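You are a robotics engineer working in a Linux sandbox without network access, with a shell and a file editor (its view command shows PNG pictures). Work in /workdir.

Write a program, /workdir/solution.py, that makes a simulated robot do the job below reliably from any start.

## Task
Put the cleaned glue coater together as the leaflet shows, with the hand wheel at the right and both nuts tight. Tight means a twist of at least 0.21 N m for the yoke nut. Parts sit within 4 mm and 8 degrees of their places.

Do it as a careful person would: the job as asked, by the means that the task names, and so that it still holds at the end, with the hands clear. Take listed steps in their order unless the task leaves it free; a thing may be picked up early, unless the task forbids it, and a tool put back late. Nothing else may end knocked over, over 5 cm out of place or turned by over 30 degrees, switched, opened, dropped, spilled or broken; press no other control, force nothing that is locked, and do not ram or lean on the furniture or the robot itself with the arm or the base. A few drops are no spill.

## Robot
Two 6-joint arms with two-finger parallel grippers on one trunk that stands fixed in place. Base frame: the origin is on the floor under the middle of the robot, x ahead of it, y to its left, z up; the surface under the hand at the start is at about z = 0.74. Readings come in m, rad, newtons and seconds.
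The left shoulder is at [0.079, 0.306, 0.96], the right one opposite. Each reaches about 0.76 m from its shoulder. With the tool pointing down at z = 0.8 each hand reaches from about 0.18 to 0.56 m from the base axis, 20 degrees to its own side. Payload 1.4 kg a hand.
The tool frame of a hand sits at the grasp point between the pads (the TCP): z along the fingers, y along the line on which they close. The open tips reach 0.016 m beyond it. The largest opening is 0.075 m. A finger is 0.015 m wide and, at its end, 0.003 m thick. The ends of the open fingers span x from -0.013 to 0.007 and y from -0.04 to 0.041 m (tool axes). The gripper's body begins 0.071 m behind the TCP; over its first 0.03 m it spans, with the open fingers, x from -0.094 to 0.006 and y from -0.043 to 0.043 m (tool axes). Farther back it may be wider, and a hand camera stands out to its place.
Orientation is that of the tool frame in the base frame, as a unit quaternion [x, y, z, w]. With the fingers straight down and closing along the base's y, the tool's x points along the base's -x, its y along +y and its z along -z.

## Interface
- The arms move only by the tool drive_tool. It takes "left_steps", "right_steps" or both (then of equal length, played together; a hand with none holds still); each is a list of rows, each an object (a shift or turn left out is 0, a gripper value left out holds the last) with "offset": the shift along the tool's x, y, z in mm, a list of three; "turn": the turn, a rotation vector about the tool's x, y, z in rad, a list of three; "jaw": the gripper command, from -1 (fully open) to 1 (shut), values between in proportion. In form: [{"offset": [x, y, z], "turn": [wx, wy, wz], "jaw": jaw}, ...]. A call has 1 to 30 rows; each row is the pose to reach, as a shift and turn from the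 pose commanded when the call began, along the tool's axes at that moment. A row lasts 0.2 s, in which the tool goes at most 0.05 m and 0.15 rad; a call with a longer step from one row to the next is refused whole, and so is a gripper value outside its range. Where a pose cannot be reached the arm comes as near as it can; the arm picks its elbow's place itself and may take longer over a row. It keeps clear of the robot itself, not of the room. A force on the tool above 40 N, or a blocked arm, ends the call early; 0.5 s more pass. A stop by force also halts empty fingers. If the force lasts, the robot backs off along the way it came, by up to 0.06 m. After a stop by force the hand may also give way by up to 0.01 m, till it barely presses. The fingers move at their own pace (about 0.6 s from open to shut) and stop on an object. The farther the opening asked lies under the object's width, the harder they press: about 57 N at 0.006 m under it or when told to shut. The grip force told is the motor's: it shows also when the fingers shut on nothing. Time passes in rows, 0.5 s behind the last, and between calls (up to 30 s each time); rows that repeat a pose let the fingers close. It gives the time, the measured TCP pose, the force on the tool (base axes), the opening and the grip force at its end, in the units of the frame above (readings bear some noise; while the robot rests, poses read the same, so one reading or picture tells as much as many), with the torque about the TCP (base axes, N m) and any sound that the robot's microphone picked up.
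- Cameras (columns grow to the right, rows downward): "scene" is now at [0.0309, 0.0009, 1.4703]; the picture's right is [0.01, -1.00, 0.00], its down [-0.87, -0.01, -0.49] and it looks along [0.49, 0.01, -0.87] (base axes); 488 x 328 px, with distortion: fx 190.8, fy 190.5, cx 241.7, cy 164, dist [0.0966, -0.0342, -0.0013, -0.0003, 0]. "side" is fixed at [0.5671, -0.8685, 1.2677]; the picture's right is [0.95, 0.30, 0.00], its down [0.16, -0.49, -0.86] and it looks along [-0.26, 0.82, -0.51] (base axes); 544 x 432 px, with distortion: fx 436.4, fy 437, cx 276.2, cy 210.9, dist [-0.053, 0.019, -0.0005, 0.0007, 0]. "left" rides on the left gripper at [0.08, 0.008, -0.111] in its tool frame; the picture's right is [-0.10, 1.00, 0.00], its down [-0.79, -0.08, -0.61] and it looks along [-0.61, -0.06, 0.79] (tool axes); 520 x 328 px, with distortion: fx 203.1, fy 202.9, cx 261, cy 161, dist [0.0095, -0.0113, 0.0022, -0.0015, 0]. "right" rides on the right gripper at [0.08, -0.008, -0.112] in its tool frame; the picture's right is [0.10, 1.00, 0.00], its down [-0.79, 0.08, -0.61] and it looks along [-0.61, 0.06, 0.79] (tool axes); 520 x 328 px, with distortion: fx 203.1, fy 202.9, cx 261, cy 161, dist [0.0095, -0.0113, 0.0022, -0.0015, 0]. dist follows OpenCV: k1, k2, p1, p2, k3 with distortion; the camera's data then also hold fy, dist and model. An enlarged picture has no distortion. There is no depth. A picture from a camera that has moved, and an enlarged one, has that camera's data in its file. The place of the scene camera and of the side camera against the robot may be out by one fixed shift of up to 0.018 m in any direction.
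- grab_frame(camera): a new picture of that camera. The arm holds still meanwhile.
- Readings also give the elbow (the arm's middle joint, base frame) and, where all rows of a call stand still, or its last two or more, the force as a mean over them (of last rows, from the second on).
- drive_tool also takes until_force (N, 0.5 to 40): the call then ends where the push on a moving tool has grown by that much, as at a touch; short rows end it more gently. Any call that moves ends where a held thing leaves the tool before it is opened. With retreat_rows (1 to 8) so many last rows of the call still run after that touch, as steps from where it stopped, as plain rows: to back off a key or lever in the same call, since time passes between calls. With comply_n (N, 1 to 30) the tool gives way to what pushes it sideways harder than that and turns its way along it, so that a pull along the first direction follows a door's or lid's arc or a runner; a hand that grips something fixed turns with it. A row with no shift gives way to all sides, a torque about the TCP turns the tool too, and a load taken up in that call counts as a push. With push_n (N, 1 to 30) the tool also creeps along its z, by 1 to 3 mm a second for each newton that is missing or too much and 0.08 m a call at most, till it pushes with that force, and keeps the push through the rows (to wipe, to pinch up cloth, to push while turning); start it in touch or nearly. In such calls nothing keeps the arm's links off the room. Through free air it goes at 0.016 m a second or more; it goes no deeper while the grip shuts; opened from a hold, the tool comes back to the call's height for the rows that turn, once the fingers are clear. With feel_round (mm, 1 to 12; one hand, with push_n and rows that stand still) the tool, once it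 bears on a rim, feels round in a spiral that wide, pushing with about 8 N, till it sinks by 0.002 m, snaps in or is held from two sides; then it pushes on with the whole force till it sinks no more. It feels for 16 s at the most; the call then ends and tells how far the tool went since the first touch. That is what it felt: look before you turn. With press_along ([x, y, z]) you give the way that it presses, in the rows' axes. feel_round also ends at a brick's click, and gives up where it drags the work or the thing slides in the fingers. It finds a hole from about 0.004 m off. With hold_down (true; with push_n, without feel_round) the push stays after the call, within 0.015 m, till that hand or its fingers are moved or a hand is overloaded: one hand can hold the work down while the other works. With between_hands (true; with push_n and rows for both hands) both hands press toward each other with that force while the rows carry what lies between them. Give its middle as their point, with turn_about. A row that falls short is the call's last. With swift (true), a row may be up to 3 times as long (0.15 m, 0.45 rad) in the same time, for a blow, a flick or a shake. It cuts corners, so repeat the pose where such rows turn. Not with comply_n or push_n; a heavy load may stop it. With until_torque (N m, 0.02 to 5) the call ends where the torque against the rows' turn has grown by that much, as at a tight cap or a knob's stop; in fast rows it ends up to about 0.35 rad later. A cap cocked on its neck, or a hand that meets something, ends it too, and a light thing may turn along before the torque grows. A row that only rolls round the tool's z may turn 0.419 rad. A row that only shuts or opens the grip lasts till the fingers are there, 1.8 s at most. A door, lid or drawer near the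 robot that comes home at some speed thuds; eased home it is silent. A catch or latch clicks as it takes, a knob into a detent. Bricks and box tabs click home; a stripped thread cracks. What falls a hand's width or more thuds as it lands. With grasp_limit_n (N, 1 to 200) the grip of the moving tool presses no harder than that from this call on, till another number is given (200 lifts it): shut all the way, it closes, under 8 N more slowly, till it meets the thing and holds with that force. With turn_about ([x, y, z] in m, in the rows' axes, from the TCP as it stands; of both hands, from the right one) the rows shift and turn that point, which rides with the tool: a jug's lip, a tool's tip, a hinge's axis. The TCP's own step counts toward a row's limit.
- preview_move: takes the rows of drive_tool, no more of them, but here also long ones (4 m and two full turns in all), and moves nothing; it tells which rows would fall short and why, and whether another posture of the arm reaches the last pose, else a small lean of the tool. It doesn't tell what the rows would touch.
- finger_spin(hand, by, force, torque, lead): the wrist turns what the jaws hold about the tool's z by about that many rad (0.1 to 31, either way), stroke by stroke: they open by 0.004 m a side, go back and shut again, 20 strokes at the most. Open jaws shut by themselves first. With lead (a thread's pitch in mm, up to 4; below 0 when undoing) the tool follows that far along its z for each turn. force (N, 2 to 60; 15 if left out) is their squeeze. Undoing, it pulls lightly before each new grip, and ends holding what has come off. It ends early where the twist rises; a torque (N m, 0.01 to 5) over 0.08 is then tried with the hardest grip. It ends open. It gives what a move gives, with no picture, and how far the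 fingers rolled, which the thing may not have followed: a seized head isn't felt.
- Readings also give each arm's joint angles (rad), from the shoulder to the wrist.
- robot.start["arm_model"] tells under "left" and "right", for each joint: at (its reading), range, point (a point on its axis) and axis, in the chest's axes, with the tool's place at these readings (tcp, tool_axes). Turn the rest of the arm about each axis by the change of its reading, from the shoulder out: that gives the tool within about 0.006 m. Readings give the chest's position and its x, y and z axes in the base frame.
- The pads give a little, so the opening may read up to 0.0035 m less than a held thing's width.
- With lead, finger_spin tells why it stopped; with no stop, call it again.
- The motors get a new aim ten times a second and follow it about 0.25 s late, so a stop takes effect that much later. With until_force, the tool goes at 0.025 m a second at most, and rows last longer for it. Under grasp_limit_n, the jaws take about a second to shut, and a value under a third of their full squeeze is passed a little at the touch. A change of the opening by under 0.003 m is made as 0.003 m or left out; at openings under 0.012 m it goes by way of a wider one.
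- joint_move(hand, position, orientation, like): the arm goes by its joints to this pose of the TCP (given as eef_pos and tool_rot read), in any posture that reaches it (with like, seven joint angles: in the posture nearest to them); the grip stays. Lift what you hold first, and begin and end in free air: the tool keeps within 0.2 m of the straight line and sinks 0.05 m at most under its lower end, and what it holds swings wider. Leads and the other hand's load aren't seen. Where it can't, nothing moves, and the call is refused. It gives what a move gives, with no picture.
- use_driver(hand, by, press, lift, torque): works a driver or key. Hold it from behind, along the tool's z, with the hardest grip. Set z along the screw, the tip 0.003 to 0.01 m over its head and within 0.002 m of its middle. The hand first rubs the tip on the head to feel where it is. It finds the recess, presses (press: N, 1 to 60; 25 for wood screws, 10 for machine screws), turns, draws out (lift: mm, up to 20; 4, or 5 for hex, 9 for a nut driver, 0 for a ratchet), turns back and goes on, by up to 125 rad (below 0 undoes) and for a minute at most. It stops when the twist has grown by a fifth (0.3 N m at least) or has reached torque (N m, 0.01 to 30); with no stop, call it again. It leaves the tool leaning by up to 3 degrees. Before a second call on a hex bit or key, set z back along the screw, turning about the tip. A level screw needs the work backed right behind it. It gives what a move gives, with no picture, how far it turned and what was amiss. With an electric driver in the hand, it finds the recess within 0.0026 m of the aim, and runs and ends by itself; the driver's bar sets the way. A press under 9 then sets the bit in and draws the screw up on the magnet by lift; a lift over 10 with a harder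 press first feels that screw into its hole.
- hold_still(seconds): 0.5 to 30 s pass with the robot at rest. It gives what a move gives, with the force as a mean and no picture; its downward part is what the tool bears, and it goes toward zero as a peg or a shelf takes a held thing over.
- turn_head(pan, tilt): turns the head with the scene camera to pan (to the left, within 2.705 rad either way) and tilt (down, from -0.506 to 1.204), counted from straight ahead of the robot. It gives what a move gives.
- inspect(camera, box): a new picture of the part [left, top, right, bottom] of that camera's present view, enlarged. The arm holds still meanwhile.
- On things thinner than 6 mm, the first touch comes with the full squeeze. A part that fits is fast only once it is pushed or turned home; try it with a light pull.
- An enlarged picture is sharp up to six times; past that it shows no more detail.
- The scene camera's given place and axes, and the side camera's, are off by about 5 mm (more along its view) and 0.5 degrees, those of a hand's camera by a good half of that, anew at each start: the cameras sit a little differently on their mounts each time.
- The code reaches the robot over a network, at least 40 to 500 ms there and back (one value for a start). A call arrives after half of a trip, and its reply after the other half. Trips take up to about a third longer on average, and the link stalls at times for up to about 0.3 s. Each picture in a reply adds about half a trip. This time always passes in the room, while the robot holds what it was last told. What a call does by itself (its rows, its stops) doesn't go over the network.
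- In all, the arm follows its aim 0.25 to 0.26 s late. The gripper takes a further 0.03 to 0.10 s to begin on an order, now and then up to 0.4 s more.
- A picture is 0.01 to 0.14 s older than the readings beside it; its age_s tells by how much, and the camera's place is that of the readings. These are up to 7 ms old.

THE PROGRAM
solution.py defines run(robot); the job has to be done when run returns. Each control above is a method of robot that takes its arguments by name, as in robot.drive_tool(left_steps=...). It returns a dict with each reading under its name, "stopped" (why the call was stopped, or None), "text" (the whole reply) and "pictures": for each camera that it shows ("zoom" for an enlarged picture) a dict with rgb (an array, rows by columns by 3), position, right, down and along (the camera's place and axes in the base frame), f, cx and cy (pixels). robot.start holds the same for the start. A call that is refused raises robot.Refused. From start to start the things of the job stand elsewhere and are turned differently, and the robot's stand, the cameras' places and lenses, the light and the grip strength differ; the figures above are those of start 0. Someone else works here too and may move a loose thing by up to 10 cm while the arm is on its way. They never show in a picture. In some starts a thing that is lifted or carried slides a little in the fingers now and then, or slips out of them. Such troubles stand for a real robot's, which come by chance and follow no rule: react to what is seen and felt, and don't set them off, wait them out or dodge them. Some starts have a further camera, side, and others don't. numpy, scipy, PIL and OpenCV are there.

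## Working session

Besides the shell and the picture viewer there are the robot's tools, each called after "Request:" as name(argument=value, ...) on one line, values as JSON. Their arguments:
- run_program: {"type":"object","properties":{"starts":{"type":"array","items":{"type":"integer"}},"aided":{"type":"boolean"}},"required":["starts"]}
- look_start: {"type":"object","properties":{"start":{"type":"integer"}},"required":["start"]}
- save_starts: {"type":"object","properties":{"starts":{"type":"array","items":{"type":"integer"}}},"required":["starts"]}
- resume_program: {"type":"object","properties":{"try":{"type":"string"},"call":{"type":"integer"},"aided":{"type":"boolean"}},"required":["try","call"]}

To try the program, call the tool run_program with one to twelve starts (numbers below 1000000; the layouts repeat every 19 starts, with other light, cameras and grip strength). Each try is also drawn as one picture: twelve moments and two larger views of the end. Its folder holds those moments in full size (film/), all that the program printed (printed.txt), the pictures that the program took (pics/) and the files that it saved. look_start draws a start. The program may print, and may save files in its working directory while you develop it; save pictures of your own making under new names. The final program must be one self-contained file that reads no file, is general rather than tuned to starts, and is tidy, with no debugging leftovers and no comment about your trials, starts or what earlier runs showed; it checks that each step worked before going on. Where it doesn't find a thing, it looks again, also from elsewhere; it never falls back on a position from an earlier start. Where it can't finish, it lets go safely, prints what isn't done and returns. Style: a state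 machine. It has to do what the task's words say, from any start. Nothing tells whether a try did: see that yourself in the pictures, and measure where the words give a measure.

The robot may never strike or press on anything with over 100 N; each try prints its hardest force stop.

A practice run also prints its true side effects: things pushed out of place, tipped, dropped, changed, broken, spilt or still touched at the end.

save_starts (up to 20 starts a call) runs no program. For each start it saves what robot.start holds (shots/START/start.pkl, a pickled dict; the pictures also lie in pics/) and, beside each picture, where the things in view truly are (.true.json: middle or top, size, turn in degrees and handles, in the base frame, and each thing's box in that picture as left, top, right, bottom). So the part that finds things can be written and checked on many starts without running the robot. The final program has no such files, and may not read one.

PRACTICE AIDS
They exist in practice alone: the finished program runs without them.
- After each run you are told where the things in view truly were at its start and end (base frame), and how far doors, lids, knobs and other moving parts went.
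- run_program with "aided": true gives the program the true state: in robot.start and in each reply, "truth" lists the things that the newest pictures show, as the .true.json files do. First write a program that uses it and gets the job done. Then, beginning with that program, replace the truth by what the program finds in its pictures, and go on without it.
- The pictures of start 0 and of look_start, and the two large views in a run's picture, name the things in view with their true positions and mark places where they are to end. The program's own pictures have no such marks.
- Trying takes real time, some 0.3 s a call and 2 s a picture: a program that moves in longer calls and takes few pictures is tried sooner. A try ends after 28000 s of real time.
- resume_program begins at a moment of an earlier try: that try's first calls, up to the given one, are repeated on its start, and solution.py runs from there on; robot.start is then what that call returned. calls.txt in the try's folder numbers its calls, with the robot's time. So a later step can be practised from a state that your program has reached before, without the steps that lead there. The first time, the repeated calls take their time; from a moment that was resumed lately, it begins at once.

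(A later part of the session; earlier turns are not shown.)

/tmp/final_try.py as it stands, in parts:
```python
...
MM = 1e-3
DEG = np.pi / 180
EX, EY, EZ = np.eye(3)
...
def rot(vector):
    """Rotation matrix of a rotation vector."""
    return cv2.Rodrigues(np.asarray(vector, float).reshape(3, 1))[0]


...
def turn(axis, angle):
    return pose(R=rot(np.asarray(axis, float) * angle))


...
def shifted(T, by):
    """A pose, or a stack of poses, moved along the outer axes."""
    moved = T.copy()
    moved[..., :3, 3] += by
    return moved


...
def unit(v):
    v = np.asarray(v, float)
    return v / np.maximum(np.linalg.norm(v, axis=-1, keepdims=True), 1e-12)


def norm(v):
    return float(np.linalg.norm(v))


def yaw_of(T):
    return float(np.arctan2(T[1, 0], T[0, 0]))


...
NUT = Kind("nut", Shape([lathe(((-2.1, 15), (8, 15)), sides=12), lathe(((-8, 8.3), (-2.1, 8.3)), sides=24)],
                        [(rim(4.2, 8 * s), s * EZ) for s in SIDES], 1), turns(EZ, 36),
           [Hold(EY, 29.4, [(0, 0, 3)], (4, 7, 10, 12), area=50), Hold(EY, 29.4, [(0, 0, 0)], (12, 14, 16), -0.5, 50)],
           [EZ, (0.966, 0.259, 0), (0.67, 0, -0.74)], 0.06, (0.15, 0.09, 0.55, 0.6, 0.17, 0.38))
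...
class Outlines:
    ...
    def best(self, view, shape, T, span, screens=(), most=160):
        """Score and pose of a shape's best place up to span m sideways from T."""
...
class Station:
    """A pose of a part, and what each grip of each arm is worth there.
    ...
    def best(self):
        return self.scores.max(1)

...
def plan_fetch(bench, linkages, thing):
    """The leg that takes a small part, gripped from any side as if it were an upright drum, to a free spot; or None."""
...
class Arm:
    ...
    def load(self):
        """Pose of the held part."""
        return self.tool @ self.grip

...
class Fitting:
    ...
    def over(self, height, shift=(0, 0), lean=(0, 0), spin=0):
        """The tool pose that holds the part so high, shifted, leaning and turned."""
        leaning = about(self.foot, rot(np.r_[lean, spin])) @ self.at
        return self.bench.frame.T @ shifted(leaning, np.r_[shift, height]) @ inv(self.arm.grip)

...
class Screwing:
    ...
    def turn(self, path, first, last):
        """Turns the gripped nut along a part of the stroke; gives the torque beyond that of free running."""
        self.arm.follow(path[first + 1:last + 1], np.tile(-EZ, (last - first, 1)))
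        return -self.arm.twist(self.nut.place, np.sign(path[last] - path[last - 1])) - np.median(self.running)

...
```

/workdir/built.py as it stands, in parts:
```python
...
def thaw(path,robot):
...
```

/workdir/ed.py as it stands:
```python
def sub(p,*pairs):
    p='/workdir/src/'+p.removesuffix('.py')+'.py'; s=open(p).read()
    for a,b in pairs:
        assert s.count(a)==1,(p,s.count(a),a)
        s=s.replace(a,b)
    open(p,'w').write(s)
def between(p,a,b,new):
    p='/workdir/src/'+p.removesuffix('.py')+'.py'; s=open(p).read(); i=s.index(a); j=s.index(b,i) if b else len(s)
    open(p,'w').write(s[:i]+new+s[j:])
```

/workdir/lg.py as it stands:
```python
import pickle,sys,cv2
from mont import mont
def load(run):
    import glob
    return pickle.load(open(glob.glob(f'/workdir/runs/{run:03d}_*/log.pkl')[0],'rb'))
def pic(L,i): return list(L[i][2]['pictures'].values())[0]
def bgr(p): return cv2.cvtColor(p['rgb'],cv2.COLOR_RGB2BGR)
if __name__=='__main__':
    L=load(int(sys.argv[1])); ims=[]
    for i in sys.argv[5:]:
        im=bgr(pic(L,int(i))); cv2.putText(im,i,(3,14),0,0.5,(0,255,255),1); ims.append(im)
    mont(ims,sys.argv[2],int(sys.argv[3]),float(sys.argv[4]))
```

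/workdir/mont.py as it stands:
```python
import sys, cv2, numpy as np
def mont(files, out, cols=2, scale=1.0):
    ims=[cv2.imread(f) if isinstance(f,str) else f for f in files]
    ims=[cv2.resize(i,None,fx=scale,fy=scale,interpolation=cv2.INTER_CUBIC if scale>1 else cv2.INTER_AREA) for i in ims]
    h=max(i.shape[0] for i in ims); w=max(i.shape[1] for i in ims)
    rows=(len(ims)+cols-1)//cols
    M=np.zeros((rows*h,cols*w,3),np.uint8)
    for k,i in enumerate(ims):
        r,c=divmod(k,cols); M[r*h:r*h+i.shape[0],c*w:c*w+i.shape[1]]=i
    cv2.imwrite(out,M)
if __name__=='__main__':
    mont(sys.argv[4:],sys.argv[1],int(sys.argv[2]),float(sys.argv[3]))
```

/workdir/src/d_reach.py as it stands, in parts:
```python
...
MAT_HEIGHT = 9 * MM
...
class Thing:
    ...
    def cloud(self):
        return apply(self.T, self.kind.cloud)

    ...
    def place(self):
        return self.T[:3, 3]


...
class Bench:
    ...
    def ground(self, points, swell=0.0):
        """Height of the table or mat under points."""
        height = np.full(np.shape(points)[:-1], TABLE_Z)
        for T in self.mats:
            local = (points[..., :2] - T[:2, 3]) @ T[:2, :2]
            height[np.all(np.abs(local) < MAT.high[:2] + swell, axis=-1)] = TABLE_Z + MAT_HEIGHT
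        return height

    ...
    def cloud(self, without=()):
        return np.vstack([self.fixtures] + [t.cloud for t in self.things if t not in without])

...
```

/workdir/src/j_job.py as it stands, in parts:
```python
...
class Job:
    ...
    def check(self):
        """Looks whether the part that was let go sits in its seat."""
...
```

```bash
cd /workdir; cat > p2.py <<'E'
import pickle,glob,numpy as np
rows=[]
for p in sorted(glob.glob('runs/03[237]_*/pano.pkl')):
    s=int(p.split('start')[1].split('/')[0]); tr=pickle.load(open(p,'rb'))[4]
    if not tr: continue
    rows.append((s%19,s,[(t['name'][:6],np.round(t['centre'][:2],3).tolist()) for t in tr if t['name'] in('coater frame','yoke nut')]))
for r in sorted(rows): print(r)
E
python3 p2.py; cat > p1.py <<'E'
from dev import *
job,state,n=thaw('/tmp/fail_17.pkl',None)
b=job.bench; t=job.thing
print(t.T, [ (T[:3,3],yaw_of(T)/DEG) for T in b.mats], [norm(t.place-l.shoulder) for l in job.linkages], job.linkages[0].error[:3], job.linkages[0].error[3:12]/DEG)
for dx in np.arange(0,-0.05,-0.005):
    T0=t.T.copy(); t.T=shifted(T0,dx*EX); l=plan_fetch(b,job.linkages,t); s=Station(b,job.linkages,t.kind,t.T,b.cloud([t])); print(dx,b.ground(t.cloud).max(),bool(l),np.isfinite(s.scores).sum()); t.T=T0
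E
OMP_NUM_THREADS=1 python3 p1.py
```

```text
(0, 38, [('coater', [0.49, -0.004]), ('yoke n', [0.633, -0.232]), ('yoke n', [0.555, -0.283])])
(0, 76, [('coater', [0.49, -0.004]), ('yoke n', [0.633, -0.232]), ('yoke n', [0.555, -0.283])])
(1, 58, [('coater', [0.485, 0.103]), ('yoke n', [0.779, -0.187]), ('yoke n', [0.575, -0.252])])
(1, 58, [('coater', [0.485, 0.103]), ('yoke n', [0.779, -0.187]), ('yoke n', [0.575, -0.252])])
(2, 40, [('coater', [0.505, 0.025]), ('yoke n', [0.7, -0.329]), ('yoke n', [0.618, -0.379])])
(2, 40, [('coater', [0.505, 0.025]), ('yoke n', [0.7, -0.329]), ('yoke n', [0.618, -0.379])])
(3, 60, [('coater', [0.537, 0.065]), ('yoke n', [0.748, -0.216]), ('yoke n', [0.759, -0.305])])
(4, 42, [('coater', [0.477, 0.113]), ('yoke n', [0.593, -0.251]), ('yoke n', [0.637, -0.307])])
(4, 80, [('coater', [0.477, 0.113]), ('yoke n', [0.593, -0.251]), ('yoke n', [0.637, -0.307])])
(5, 43, [('coater', [0.508, 0.062]), ('yoke n', [0.681, -0.172]), ('yoke n', [0.761, -0.206])])
(5, 81, [('coater', [0.508, 0.062]), ('yoke n', [0.681, -0.172]), ('yoke n', [0.761, -0.206])])
(6, 63, [('coater', [0.544, 0.006]), ('yoke n', [0.638, -0.205]), ('yoke n', [0.608, -0.378])])
(7, 45, [('coater', [0.474, 0.114]), ('yoke n', [0.613, -0.171]), ('yoke n', [0.602, -0.298])])
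(7, 83, [('coater', [0.474, 0.114]), ('yoke n', [0.613, -0.171]), ('yoke n', [0.602, -0.298])])
(8, 46, [('coater', [0.559, -0.006]), ('yoke n', [0.687, -0.215]), ('yoke n', [0.768, -0.301])])
(8, 84, [('coater', [0.559, -0.006]), ('yoke n', [0.687, -0.215]), ('yoke n', [0.768, -0.301])])
(9, 66, [('coater', [0.466, 0.019]), ('yoke n', [0.686, -0.29]), ('yoke n', [0.756, -0.364])])
(10, 67, [('coater', [0.508, 0.06]), ('yoke n', [0.575, -0.209]), ('yoke n', [0.657, -0.229])])
(10, 67, [('coater', [0.508, 0.06]), ('yoke n', [0.575, -0.209]), ('yoke n', [0.657, -0.229])])
(11, 49, [('coater', [0.499, 0.113]), ('yoke n', [0.705, -0.155]), ('yoke n', [0.538, -0.195])])
(11, 87, [('coater', [0.499, 0.113]), ('yoke n', [0.705, -0.155]), ('yoke n', [0.538, -0.195])])
(12, 69, [('coater', [0.555, 0.015]), ('yoke n', [0.634, -0.177]), ('yoke n', [0.641, -0.233])])
(12, 88, [('coater', [0.555, 0.015]), ('yoke n', [0.634, -0.177]), ('yoke n', [0.641, -0.233])])
(13, 51, [('coater', [0.567, 0.008]), ('yoke n', [0.685, -0.231]), ('yoke n', [0.708, -0.375])])
(13, 51, [('coater', [0.567, 0.008]), ('yoke n', [0.685, -0.231]), ('yoke n', [0.708, -0.375])])
(14, 71, [('coater', [0.541, 0.049]), ('yoke n', [0.726, -0.182]), ('yoke n', [0.598, -0.335])])
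(15, 91, [('coater', [0.55, 0.053]), ('yoke n', [0.607, -0.202]), ('yoke n', [0.639, -0.253])])
(16, 54, [('coater', [0.563, 0.014]), ('yoke n', [0.626, -0.228]), ('yoke n', [0.793, -0.265])])
(16, 54, [('coater', [0.563, 0.014]), ('yoke n', [0.626, -0.228]), ('yoke n', [0.793, -0.265])])
(17, 36, [('coater', [0.584, -0.003]), ('yoke n', [0.639, -0.199]), ('yoke n', [0.774, -0.288])])
(17, 36, [('coater', [0.584, -0.003]), ('yoke n', [0.639, -0.199]), ('yoke n', [0.774, -0.288])])
(17, 55, [('coater', [0.584, -0.003]), ('yoke n', [0.639, -0.199]), ('yoke n', [0.774, -0.288])])
(18, 94, [('coater', [0.556, 0.047]), ('yoke n', [0.601, -0.232]), ('yoke n', [0.611, -0.356])])
[[ 1.     0.011 -0.005  0.754]
 [-0.011  1.     0.002 -0.289]
 [ 0.005 -0.002  1.     0.748]
 [ 0.     0.     0.     1.   ]] [(array([ 0.567, -0.282,  0.74 ]), -1.3164763123439245), (array([0.577, 0.285, 0.74 ]), -4.976622461318296)] [0.7257109095003292, 0.9347717418130118] [-0.009 -0.02  -0.   ] [-0.975 -1.391 -0.282 -0.051 -3.062  1.495 -2.885  2.214  0.339]
0.0 0.74 False 0
-0.005 0.749 False 0
-0.01 0.749 False 2
-0.015 0.749 False 5
-0.02 0.749 False 8
-0.025 0.749 False 10
-0.03 0.749 False 15
-0.035 0.749 False 19
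-0.04 0.749 False 23
-0.045 0.749 False 27
```

```bash
cd /workdir; cat > p3.py <<'E'
from dev import *
import re
for run in ['032_start36','033_start36','032_start55','033_start54','032_start54','032_start46','037_start84','033_start60','033_start66','033_start71','037_start81','037_start58','033_start51','033_start40']:
    L=open(f'runs/{run}/notes.txt').read().split('\n')
    idx=[k for k,l in enumerate(L) if re.match(r'\d+ (PLAN nut|FETCH|RAKE )',l)]
    print(run)
    for k in idx:
        n=L[k].split()[0]
        try: job,state,_=thaw(f'runs/{run}/ck_{n}.pkl',None)
        except Exception as e: print('  ',L[k][:80],'x'); continue
        t=job.thing;b=job.bench
        if 'RAKE' in L[k] or t.kind is not NUT or t.place[0]<0.66: print('  ',L[k][:60],t.place); continue
        T0=t.T.copy(); m=None
        for dx in np.arange(0,0.05,0.004):
            t.T=shifted(T0,dx*unit((t.place-job.linkages[0].shoulder)*(1,1,0))); s=Station(b,job.linkages,t.kind,t.T,b.cloud([t]))
            g=np.flatnonzero(np.isfinite(s.best()[0]))
            if len(g): s.check(0,g)
            if not np.isfinite(s.scores).any(): break
            m=dx
        t.T=T0
        print('  ',L[k][:60],t.place,'margin',m)
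E
OMP_NUM_THREADS=1 timeout 500 python3 p3.py; cat /tmp/d1 /tmp/d2 | grep '\*'
```

```text
032_start36
   1026 PLAN nut 1 right 29.4 -2.99 29.99 29.51 [ 0.648 -0.198  0.757]
   1153 RAKE [-35.989  -0.883   0.   ] 62.5 [ 0.04   1.38   0.9 [ 0.782 -0.282  0.746]
   1166 RAKE [-11.997  -0.277   0.   ] 55.0 [ 0.084  1.305  0.9 [ 0.76  -0.284  0.746]
   1181 PLAN nut 1 right 29.4 -5.23 50.35 74.51 [ 0.739 -0.284  0.749] margin 0.024
033_start36
   629 PLAN nut 1 right 29.4 -3.01 30.04 29.59 [ 0.648 -0.198  0.757]
   772 RAKE [-35.99  -0.83   0.  ] 62.5 [ 0.038  1.389  0.905 - [ 0.783 -0.283  0.746]
   787 FETCH right [ 0.42  -0.38   0.758] [ 0.742 -0.286  0.747] margin None
   799 PLAN nut 1 right 29.4 -2.16 33.54 39.71 [ 0.418 -0.381  0.758]
032_start55
   622 PLAN nut 1 right 29.4 -2.91 29.99 30.04 [ 0.646 -0.209  0.757]
   651 PLAN nut 1 right 29.4 -3.32 35.24 35.04 [ 0.663 -0.205  0.757] margin 0.048
   796 RAKE [-39.999  -0.208   0.   ] 65.0 [ 0.026  1.38   0.96 [ 0.781 -0.296  0.749]
   810 PLAN nut 1 right 29.4 -4.47 50.51 50.25 [ 0.747 -0.3    0.752] margin 0.016
033_start54
   1001 PLAN nut 1 right 29.4 -1.95 35.11 35.48 [ 0.627 -0.219  0.757]
   1175 RAKE [-51.884  -3.471   0.   ] 62.5 [ 0.039  1.567  0.5 [ 0.796 -0.251  0.748]
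   1190 PLAN nut 1 right 29.4 -5.23 50.01 50.48 [ 0.745 -0.256  0.748] margin 0.004
032_start54
032_start46
   857 PLAN nut 1 right 29.4 -3.37 35.25 34.93 [ 0.691 -0.236  0.757] margin 0.048
   996 PLAN nut 1 right 29.4 -5.01 50.5 50.05 [ 0.772 -0.322  0.748] margin 0.012
037_start84
   694 PLAN nut 1 right 29.4 -3.5 34.92 34.88 [ 0.699 -0.215  0.757] margin 0.048
   888 PLAN nut 1 right 29.4 -5.1 50.03 50.08 [ 0.781 -0.299  0.748] margin 0.004
033_start60
   709 PLAN nut 1 right 29.4 -6.27 50.42 49.84 [ 0.761 -0.216  0.754] margin 0.016
   852 RAKE [-59.999   0.27    0.   ] 55.0 [-0.006  1.322  0.95 [ 0.775 -0.303  0.75 ]
   867 PLAN nut 1 right 29.4 -3.09 46.38 45.19 [ 0.731 -0.301  0.758] margin 0.048
033_start66
   665 PLAN nut 1 right 29.4 -3.75 40.2 39.83 [ 0.68  -0.283  0.748] margin 0.048
   831 RAKE [-59.797   4.93    0.   ] 60.0 [-0.036  1.352  0.94 [ 0.748 -0.357  0.751]
   846 PLAN nut 1 right 29.4 -3.32 50.85 40.1 [ 0.728 -0.359  0.757] margin 0.02
033_start71
   629 PLAN nut 1 right 29.4 -1.65 30.28 30.08 [ 0.592 -0.334  0.757]
   786 PLAN nut 1 right 29.4 -5.2 49.85 50.17 [ 0.721 -0.18   0.748] margin 0.016
037_start81
   616 PLAN nut 2 right 29.4 -4.86 48.38 11.17 [ 0.681 -0.166  0.754] margin 0.048
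   618 PLAN nut 2 right 29.4 -4.41 48.96 37.84 [ 0.686 -0.164  0.756] margin 0.048
   638 PLAN nut 2 right 29.4 -6.79 36.81 55.15 [ 0.36  -0.415  0.75 ]
   660 PLAN nut 1 left 29.4 -2.57 30.35 60.18 [ 0.385 -0.157  0.763]
   818 RAKE [-59.381  -8.598   0.   ] 65.0 [ 0.118  1.497  0.71 [ 0.762 -0.198  0.749]
   833 PLAN nut 1 right 29.4 -4.24 50.7 50.02 [ 0.703 -0.208  0.749] margin 0.032
037_start58
   657 PLAN nut 1 right 29.4 -2.09 15.15 15.06 [ 0.566 -0.254  0.757]
   817 RAKE [-59.193  -9.806   0.   ] 60.0 [ 0.164  1.492  0.68 [ 0.771 -0.182  0.748]
   833 RAKE [-59.231  -9.572   0.   ] 47.5 [0.154 1.238 0.94  0 [ 0.705 -0.196  0.747]
   847 PLAN nut 1 right 29.4 -3.5 35.36 35.06 [ 0.624 -0.207  0.747]
033_start51
   656 PLAN nut 1 right 29.4 -3.74 40.04 40.0 [ 0.689 -0.242  0.757] margin 0.048
   806 PLAN nut 1 right 29.4 -4.29 45.18 45.0 [ 0.711 -0.387  0.757] margin 0.048
033_start40
   619 PLAN nut 1 right 29.4 -2.36 25.51 25.15 [ 0.618 -0.378  0.757]
   769 PLAN nut 1 right 29.4 -5.21 50.18 50.12 [ 0.7   -0.327  0.748] margin 0.04
24 5 moved:nut[ 0.84 -0.16] pull[0.39 0.05] tr lo lo> lo st mi rake **FAIL norake [0.71  0.315 0.764]** **UNDONE** 22
17 17 moved:feed[0.42 0.08] fe> pull[ 0.47 -0.02] tr lo lo st mi mi ru up up sl sl yo nu (21) rake **FAIL norake [ 0.754 -0.289  0.748]** **UNDONE** 37
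```

```bash
cd /workdir; cat > e3.py <<'E'
from ed import *
between('e_plan','def plan_rake(','    tools = np.array([turn(EZ, np.arctan2(-inward[1]','''def free_drag(bench, points, cloud, inward):
    """The longest shift, about inward, on which a part's points meet nothing; or None.

    It leads up the edge of a mat only where there is no other.
    """
    tree, drag, gain = cKDTree(cloud[::3]), None, 6 * MM
    for climb in (5 * MM, 2 * MAT_HEIGHT):
        for angle in np.array([0, -20, 20, -40, 40, -55, 55]) * DEG:
            for length in np.arange(8, 61, 4) * MM:
                moved = points + length * rot(EZ * angle) @ inward
                if (bench.ground(moved, 3 * MM).max() > points[:, 2].min() + climb
                        or tree.query(moved)[0].min() < min(8 * MM, tree.query(points)[0].min() - MM)):
                    break
                if length * np.cos(angle) ** 3 > gain:
                    drag, gain = length * rot(EZ * angle) @ inward, length * np.cos(angle) ** 3
        if drag is not None:
            break
    return drag


def plan_rake(bench, linkages, thing):
    """The arm, the tool pose with a fingertip on a part's top, and the shift that drags it nearer; or None.

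    The farther behind its middle the tip is, the less it tends to slip or to tip the part over.
    """
    cloud, points = bench.cloud([thing]), thing.cloud
    top = points[points[:, 2] > points[:, 2].max() - 2.5 * MM]
    arm = int(np.argmin([norm(thing.place - linkage.shoulder) for linkage in linkages]))
    linkage = linkages[arm]
    inward = unit((linkage.shoulder - thing.place) * (1, 1, 0))
    drag = free_drag(bench, points[::6], cloud, inward)
    if drag is None:
        return None
''')
E
python3 e3.py; cat > p1.py <<'E'
from dev import *
job,state,n=thaw('/tmp/fail_17.pkl',None)
b=job.bench; t=job.thing
w=plan_rake(b,job.linkages,t); print(w)
for run,n in(('033_start36',772),('037_start58',817),('033_start54',1175)):
    job,state,n=thaw(f'runs/{run}/ck_{n}.pkl',None); print(plan_rake(job.bench,job.linkages,job.thing)[2])
E
OMP_NUM_THREADS=1 python3 p1.py; cat /tmp/d1 /tmp/d2 | grep -c fe; cat /tmp/d1 /tmp/d2 | grep '\*'
```

```text
(0, array([[ 0.162,  0.483,  0.86 ,  0.764],
       [ 0.975,  0.058, -0.216, -0.291],
       [-0.154,  0.874, -0.462,  0.767],
       [ 0.   ,  0.   ,  0.   ,  1.   ]]), array([-0.06 , -0.001,  0.   ]))
[-0.036 -0.001  0.   ]
[-0.059 -0.01   0.   ]
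[-0.052 -0.003  0.   ]
24
24 5 moved:nut[ 0.84 -0.16] pull[0.39 0.05] tr lo lo> lo st mi rake **FAIL norake [0.71  0.315 0.764]** **UNDONE** 22
17 17 moved:feed[0.42 0.08] fe> pull[ 0.47 -0.02] tr lo lo st mi mi ru up up sl sl yo nu (21) rake **FAIL norake [ 0.754 -0.289  0.748]** **UNDONE** 37
```

```bash
cd /workdir; pkill -f ideal.py; python3 final.py; rm -rf src_037; cp -r src src_038; cp solution.py /workdir/src_038/final.txt; tail -30 solution.py
```

```text
once: ['__call__', '__len__', 'choose', 'finish', 'make_room', 'rake', 'recover', 'screw', 'set_down']
attr never read: []
3099 lines
            if any(merit > 0.72 for merit, _ in suspects):
                break
        if not suspects:
            return State.CHOOSE
        self.thing = max(suspects, key=lambda s: s[0])[1]
        bench.things.append(self.thing)
        return State.INSPECT

    def finish(self):
        """Leaves both hands empty and clear of the work."""
        for arm in self.arms if self.bench else ():
            if arm.held:
                below = self.bench.height_of(arm.held.kind, arm.load) if arm.held is not self.bench.frame else 0
                for _ in range(int(below / (5 * MM)) + 2):
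                    height = arm.tool[2, 3]
                    arm.press((shifted(arm.tool, -5 * MM * EZ), NO_PUSH))
                    if height - arm.tool[2, 3] < 1.5 * MM:
                        break
                self.let_go(arm, self.leg.opening)
            arm.park(self.bench)
        return State.END

    def report(self):
        missing = [seat.kind.name for step in self.steps for seat in step if not seat.thing]
        missing += ["tightening a nut"] * len(self.slack_nuts)
        print("Not done: " + ", ".join(missing) if missing else "The glue coater is together and both nuts are tight.")


def run(robot):
    Job(robot).run()
```

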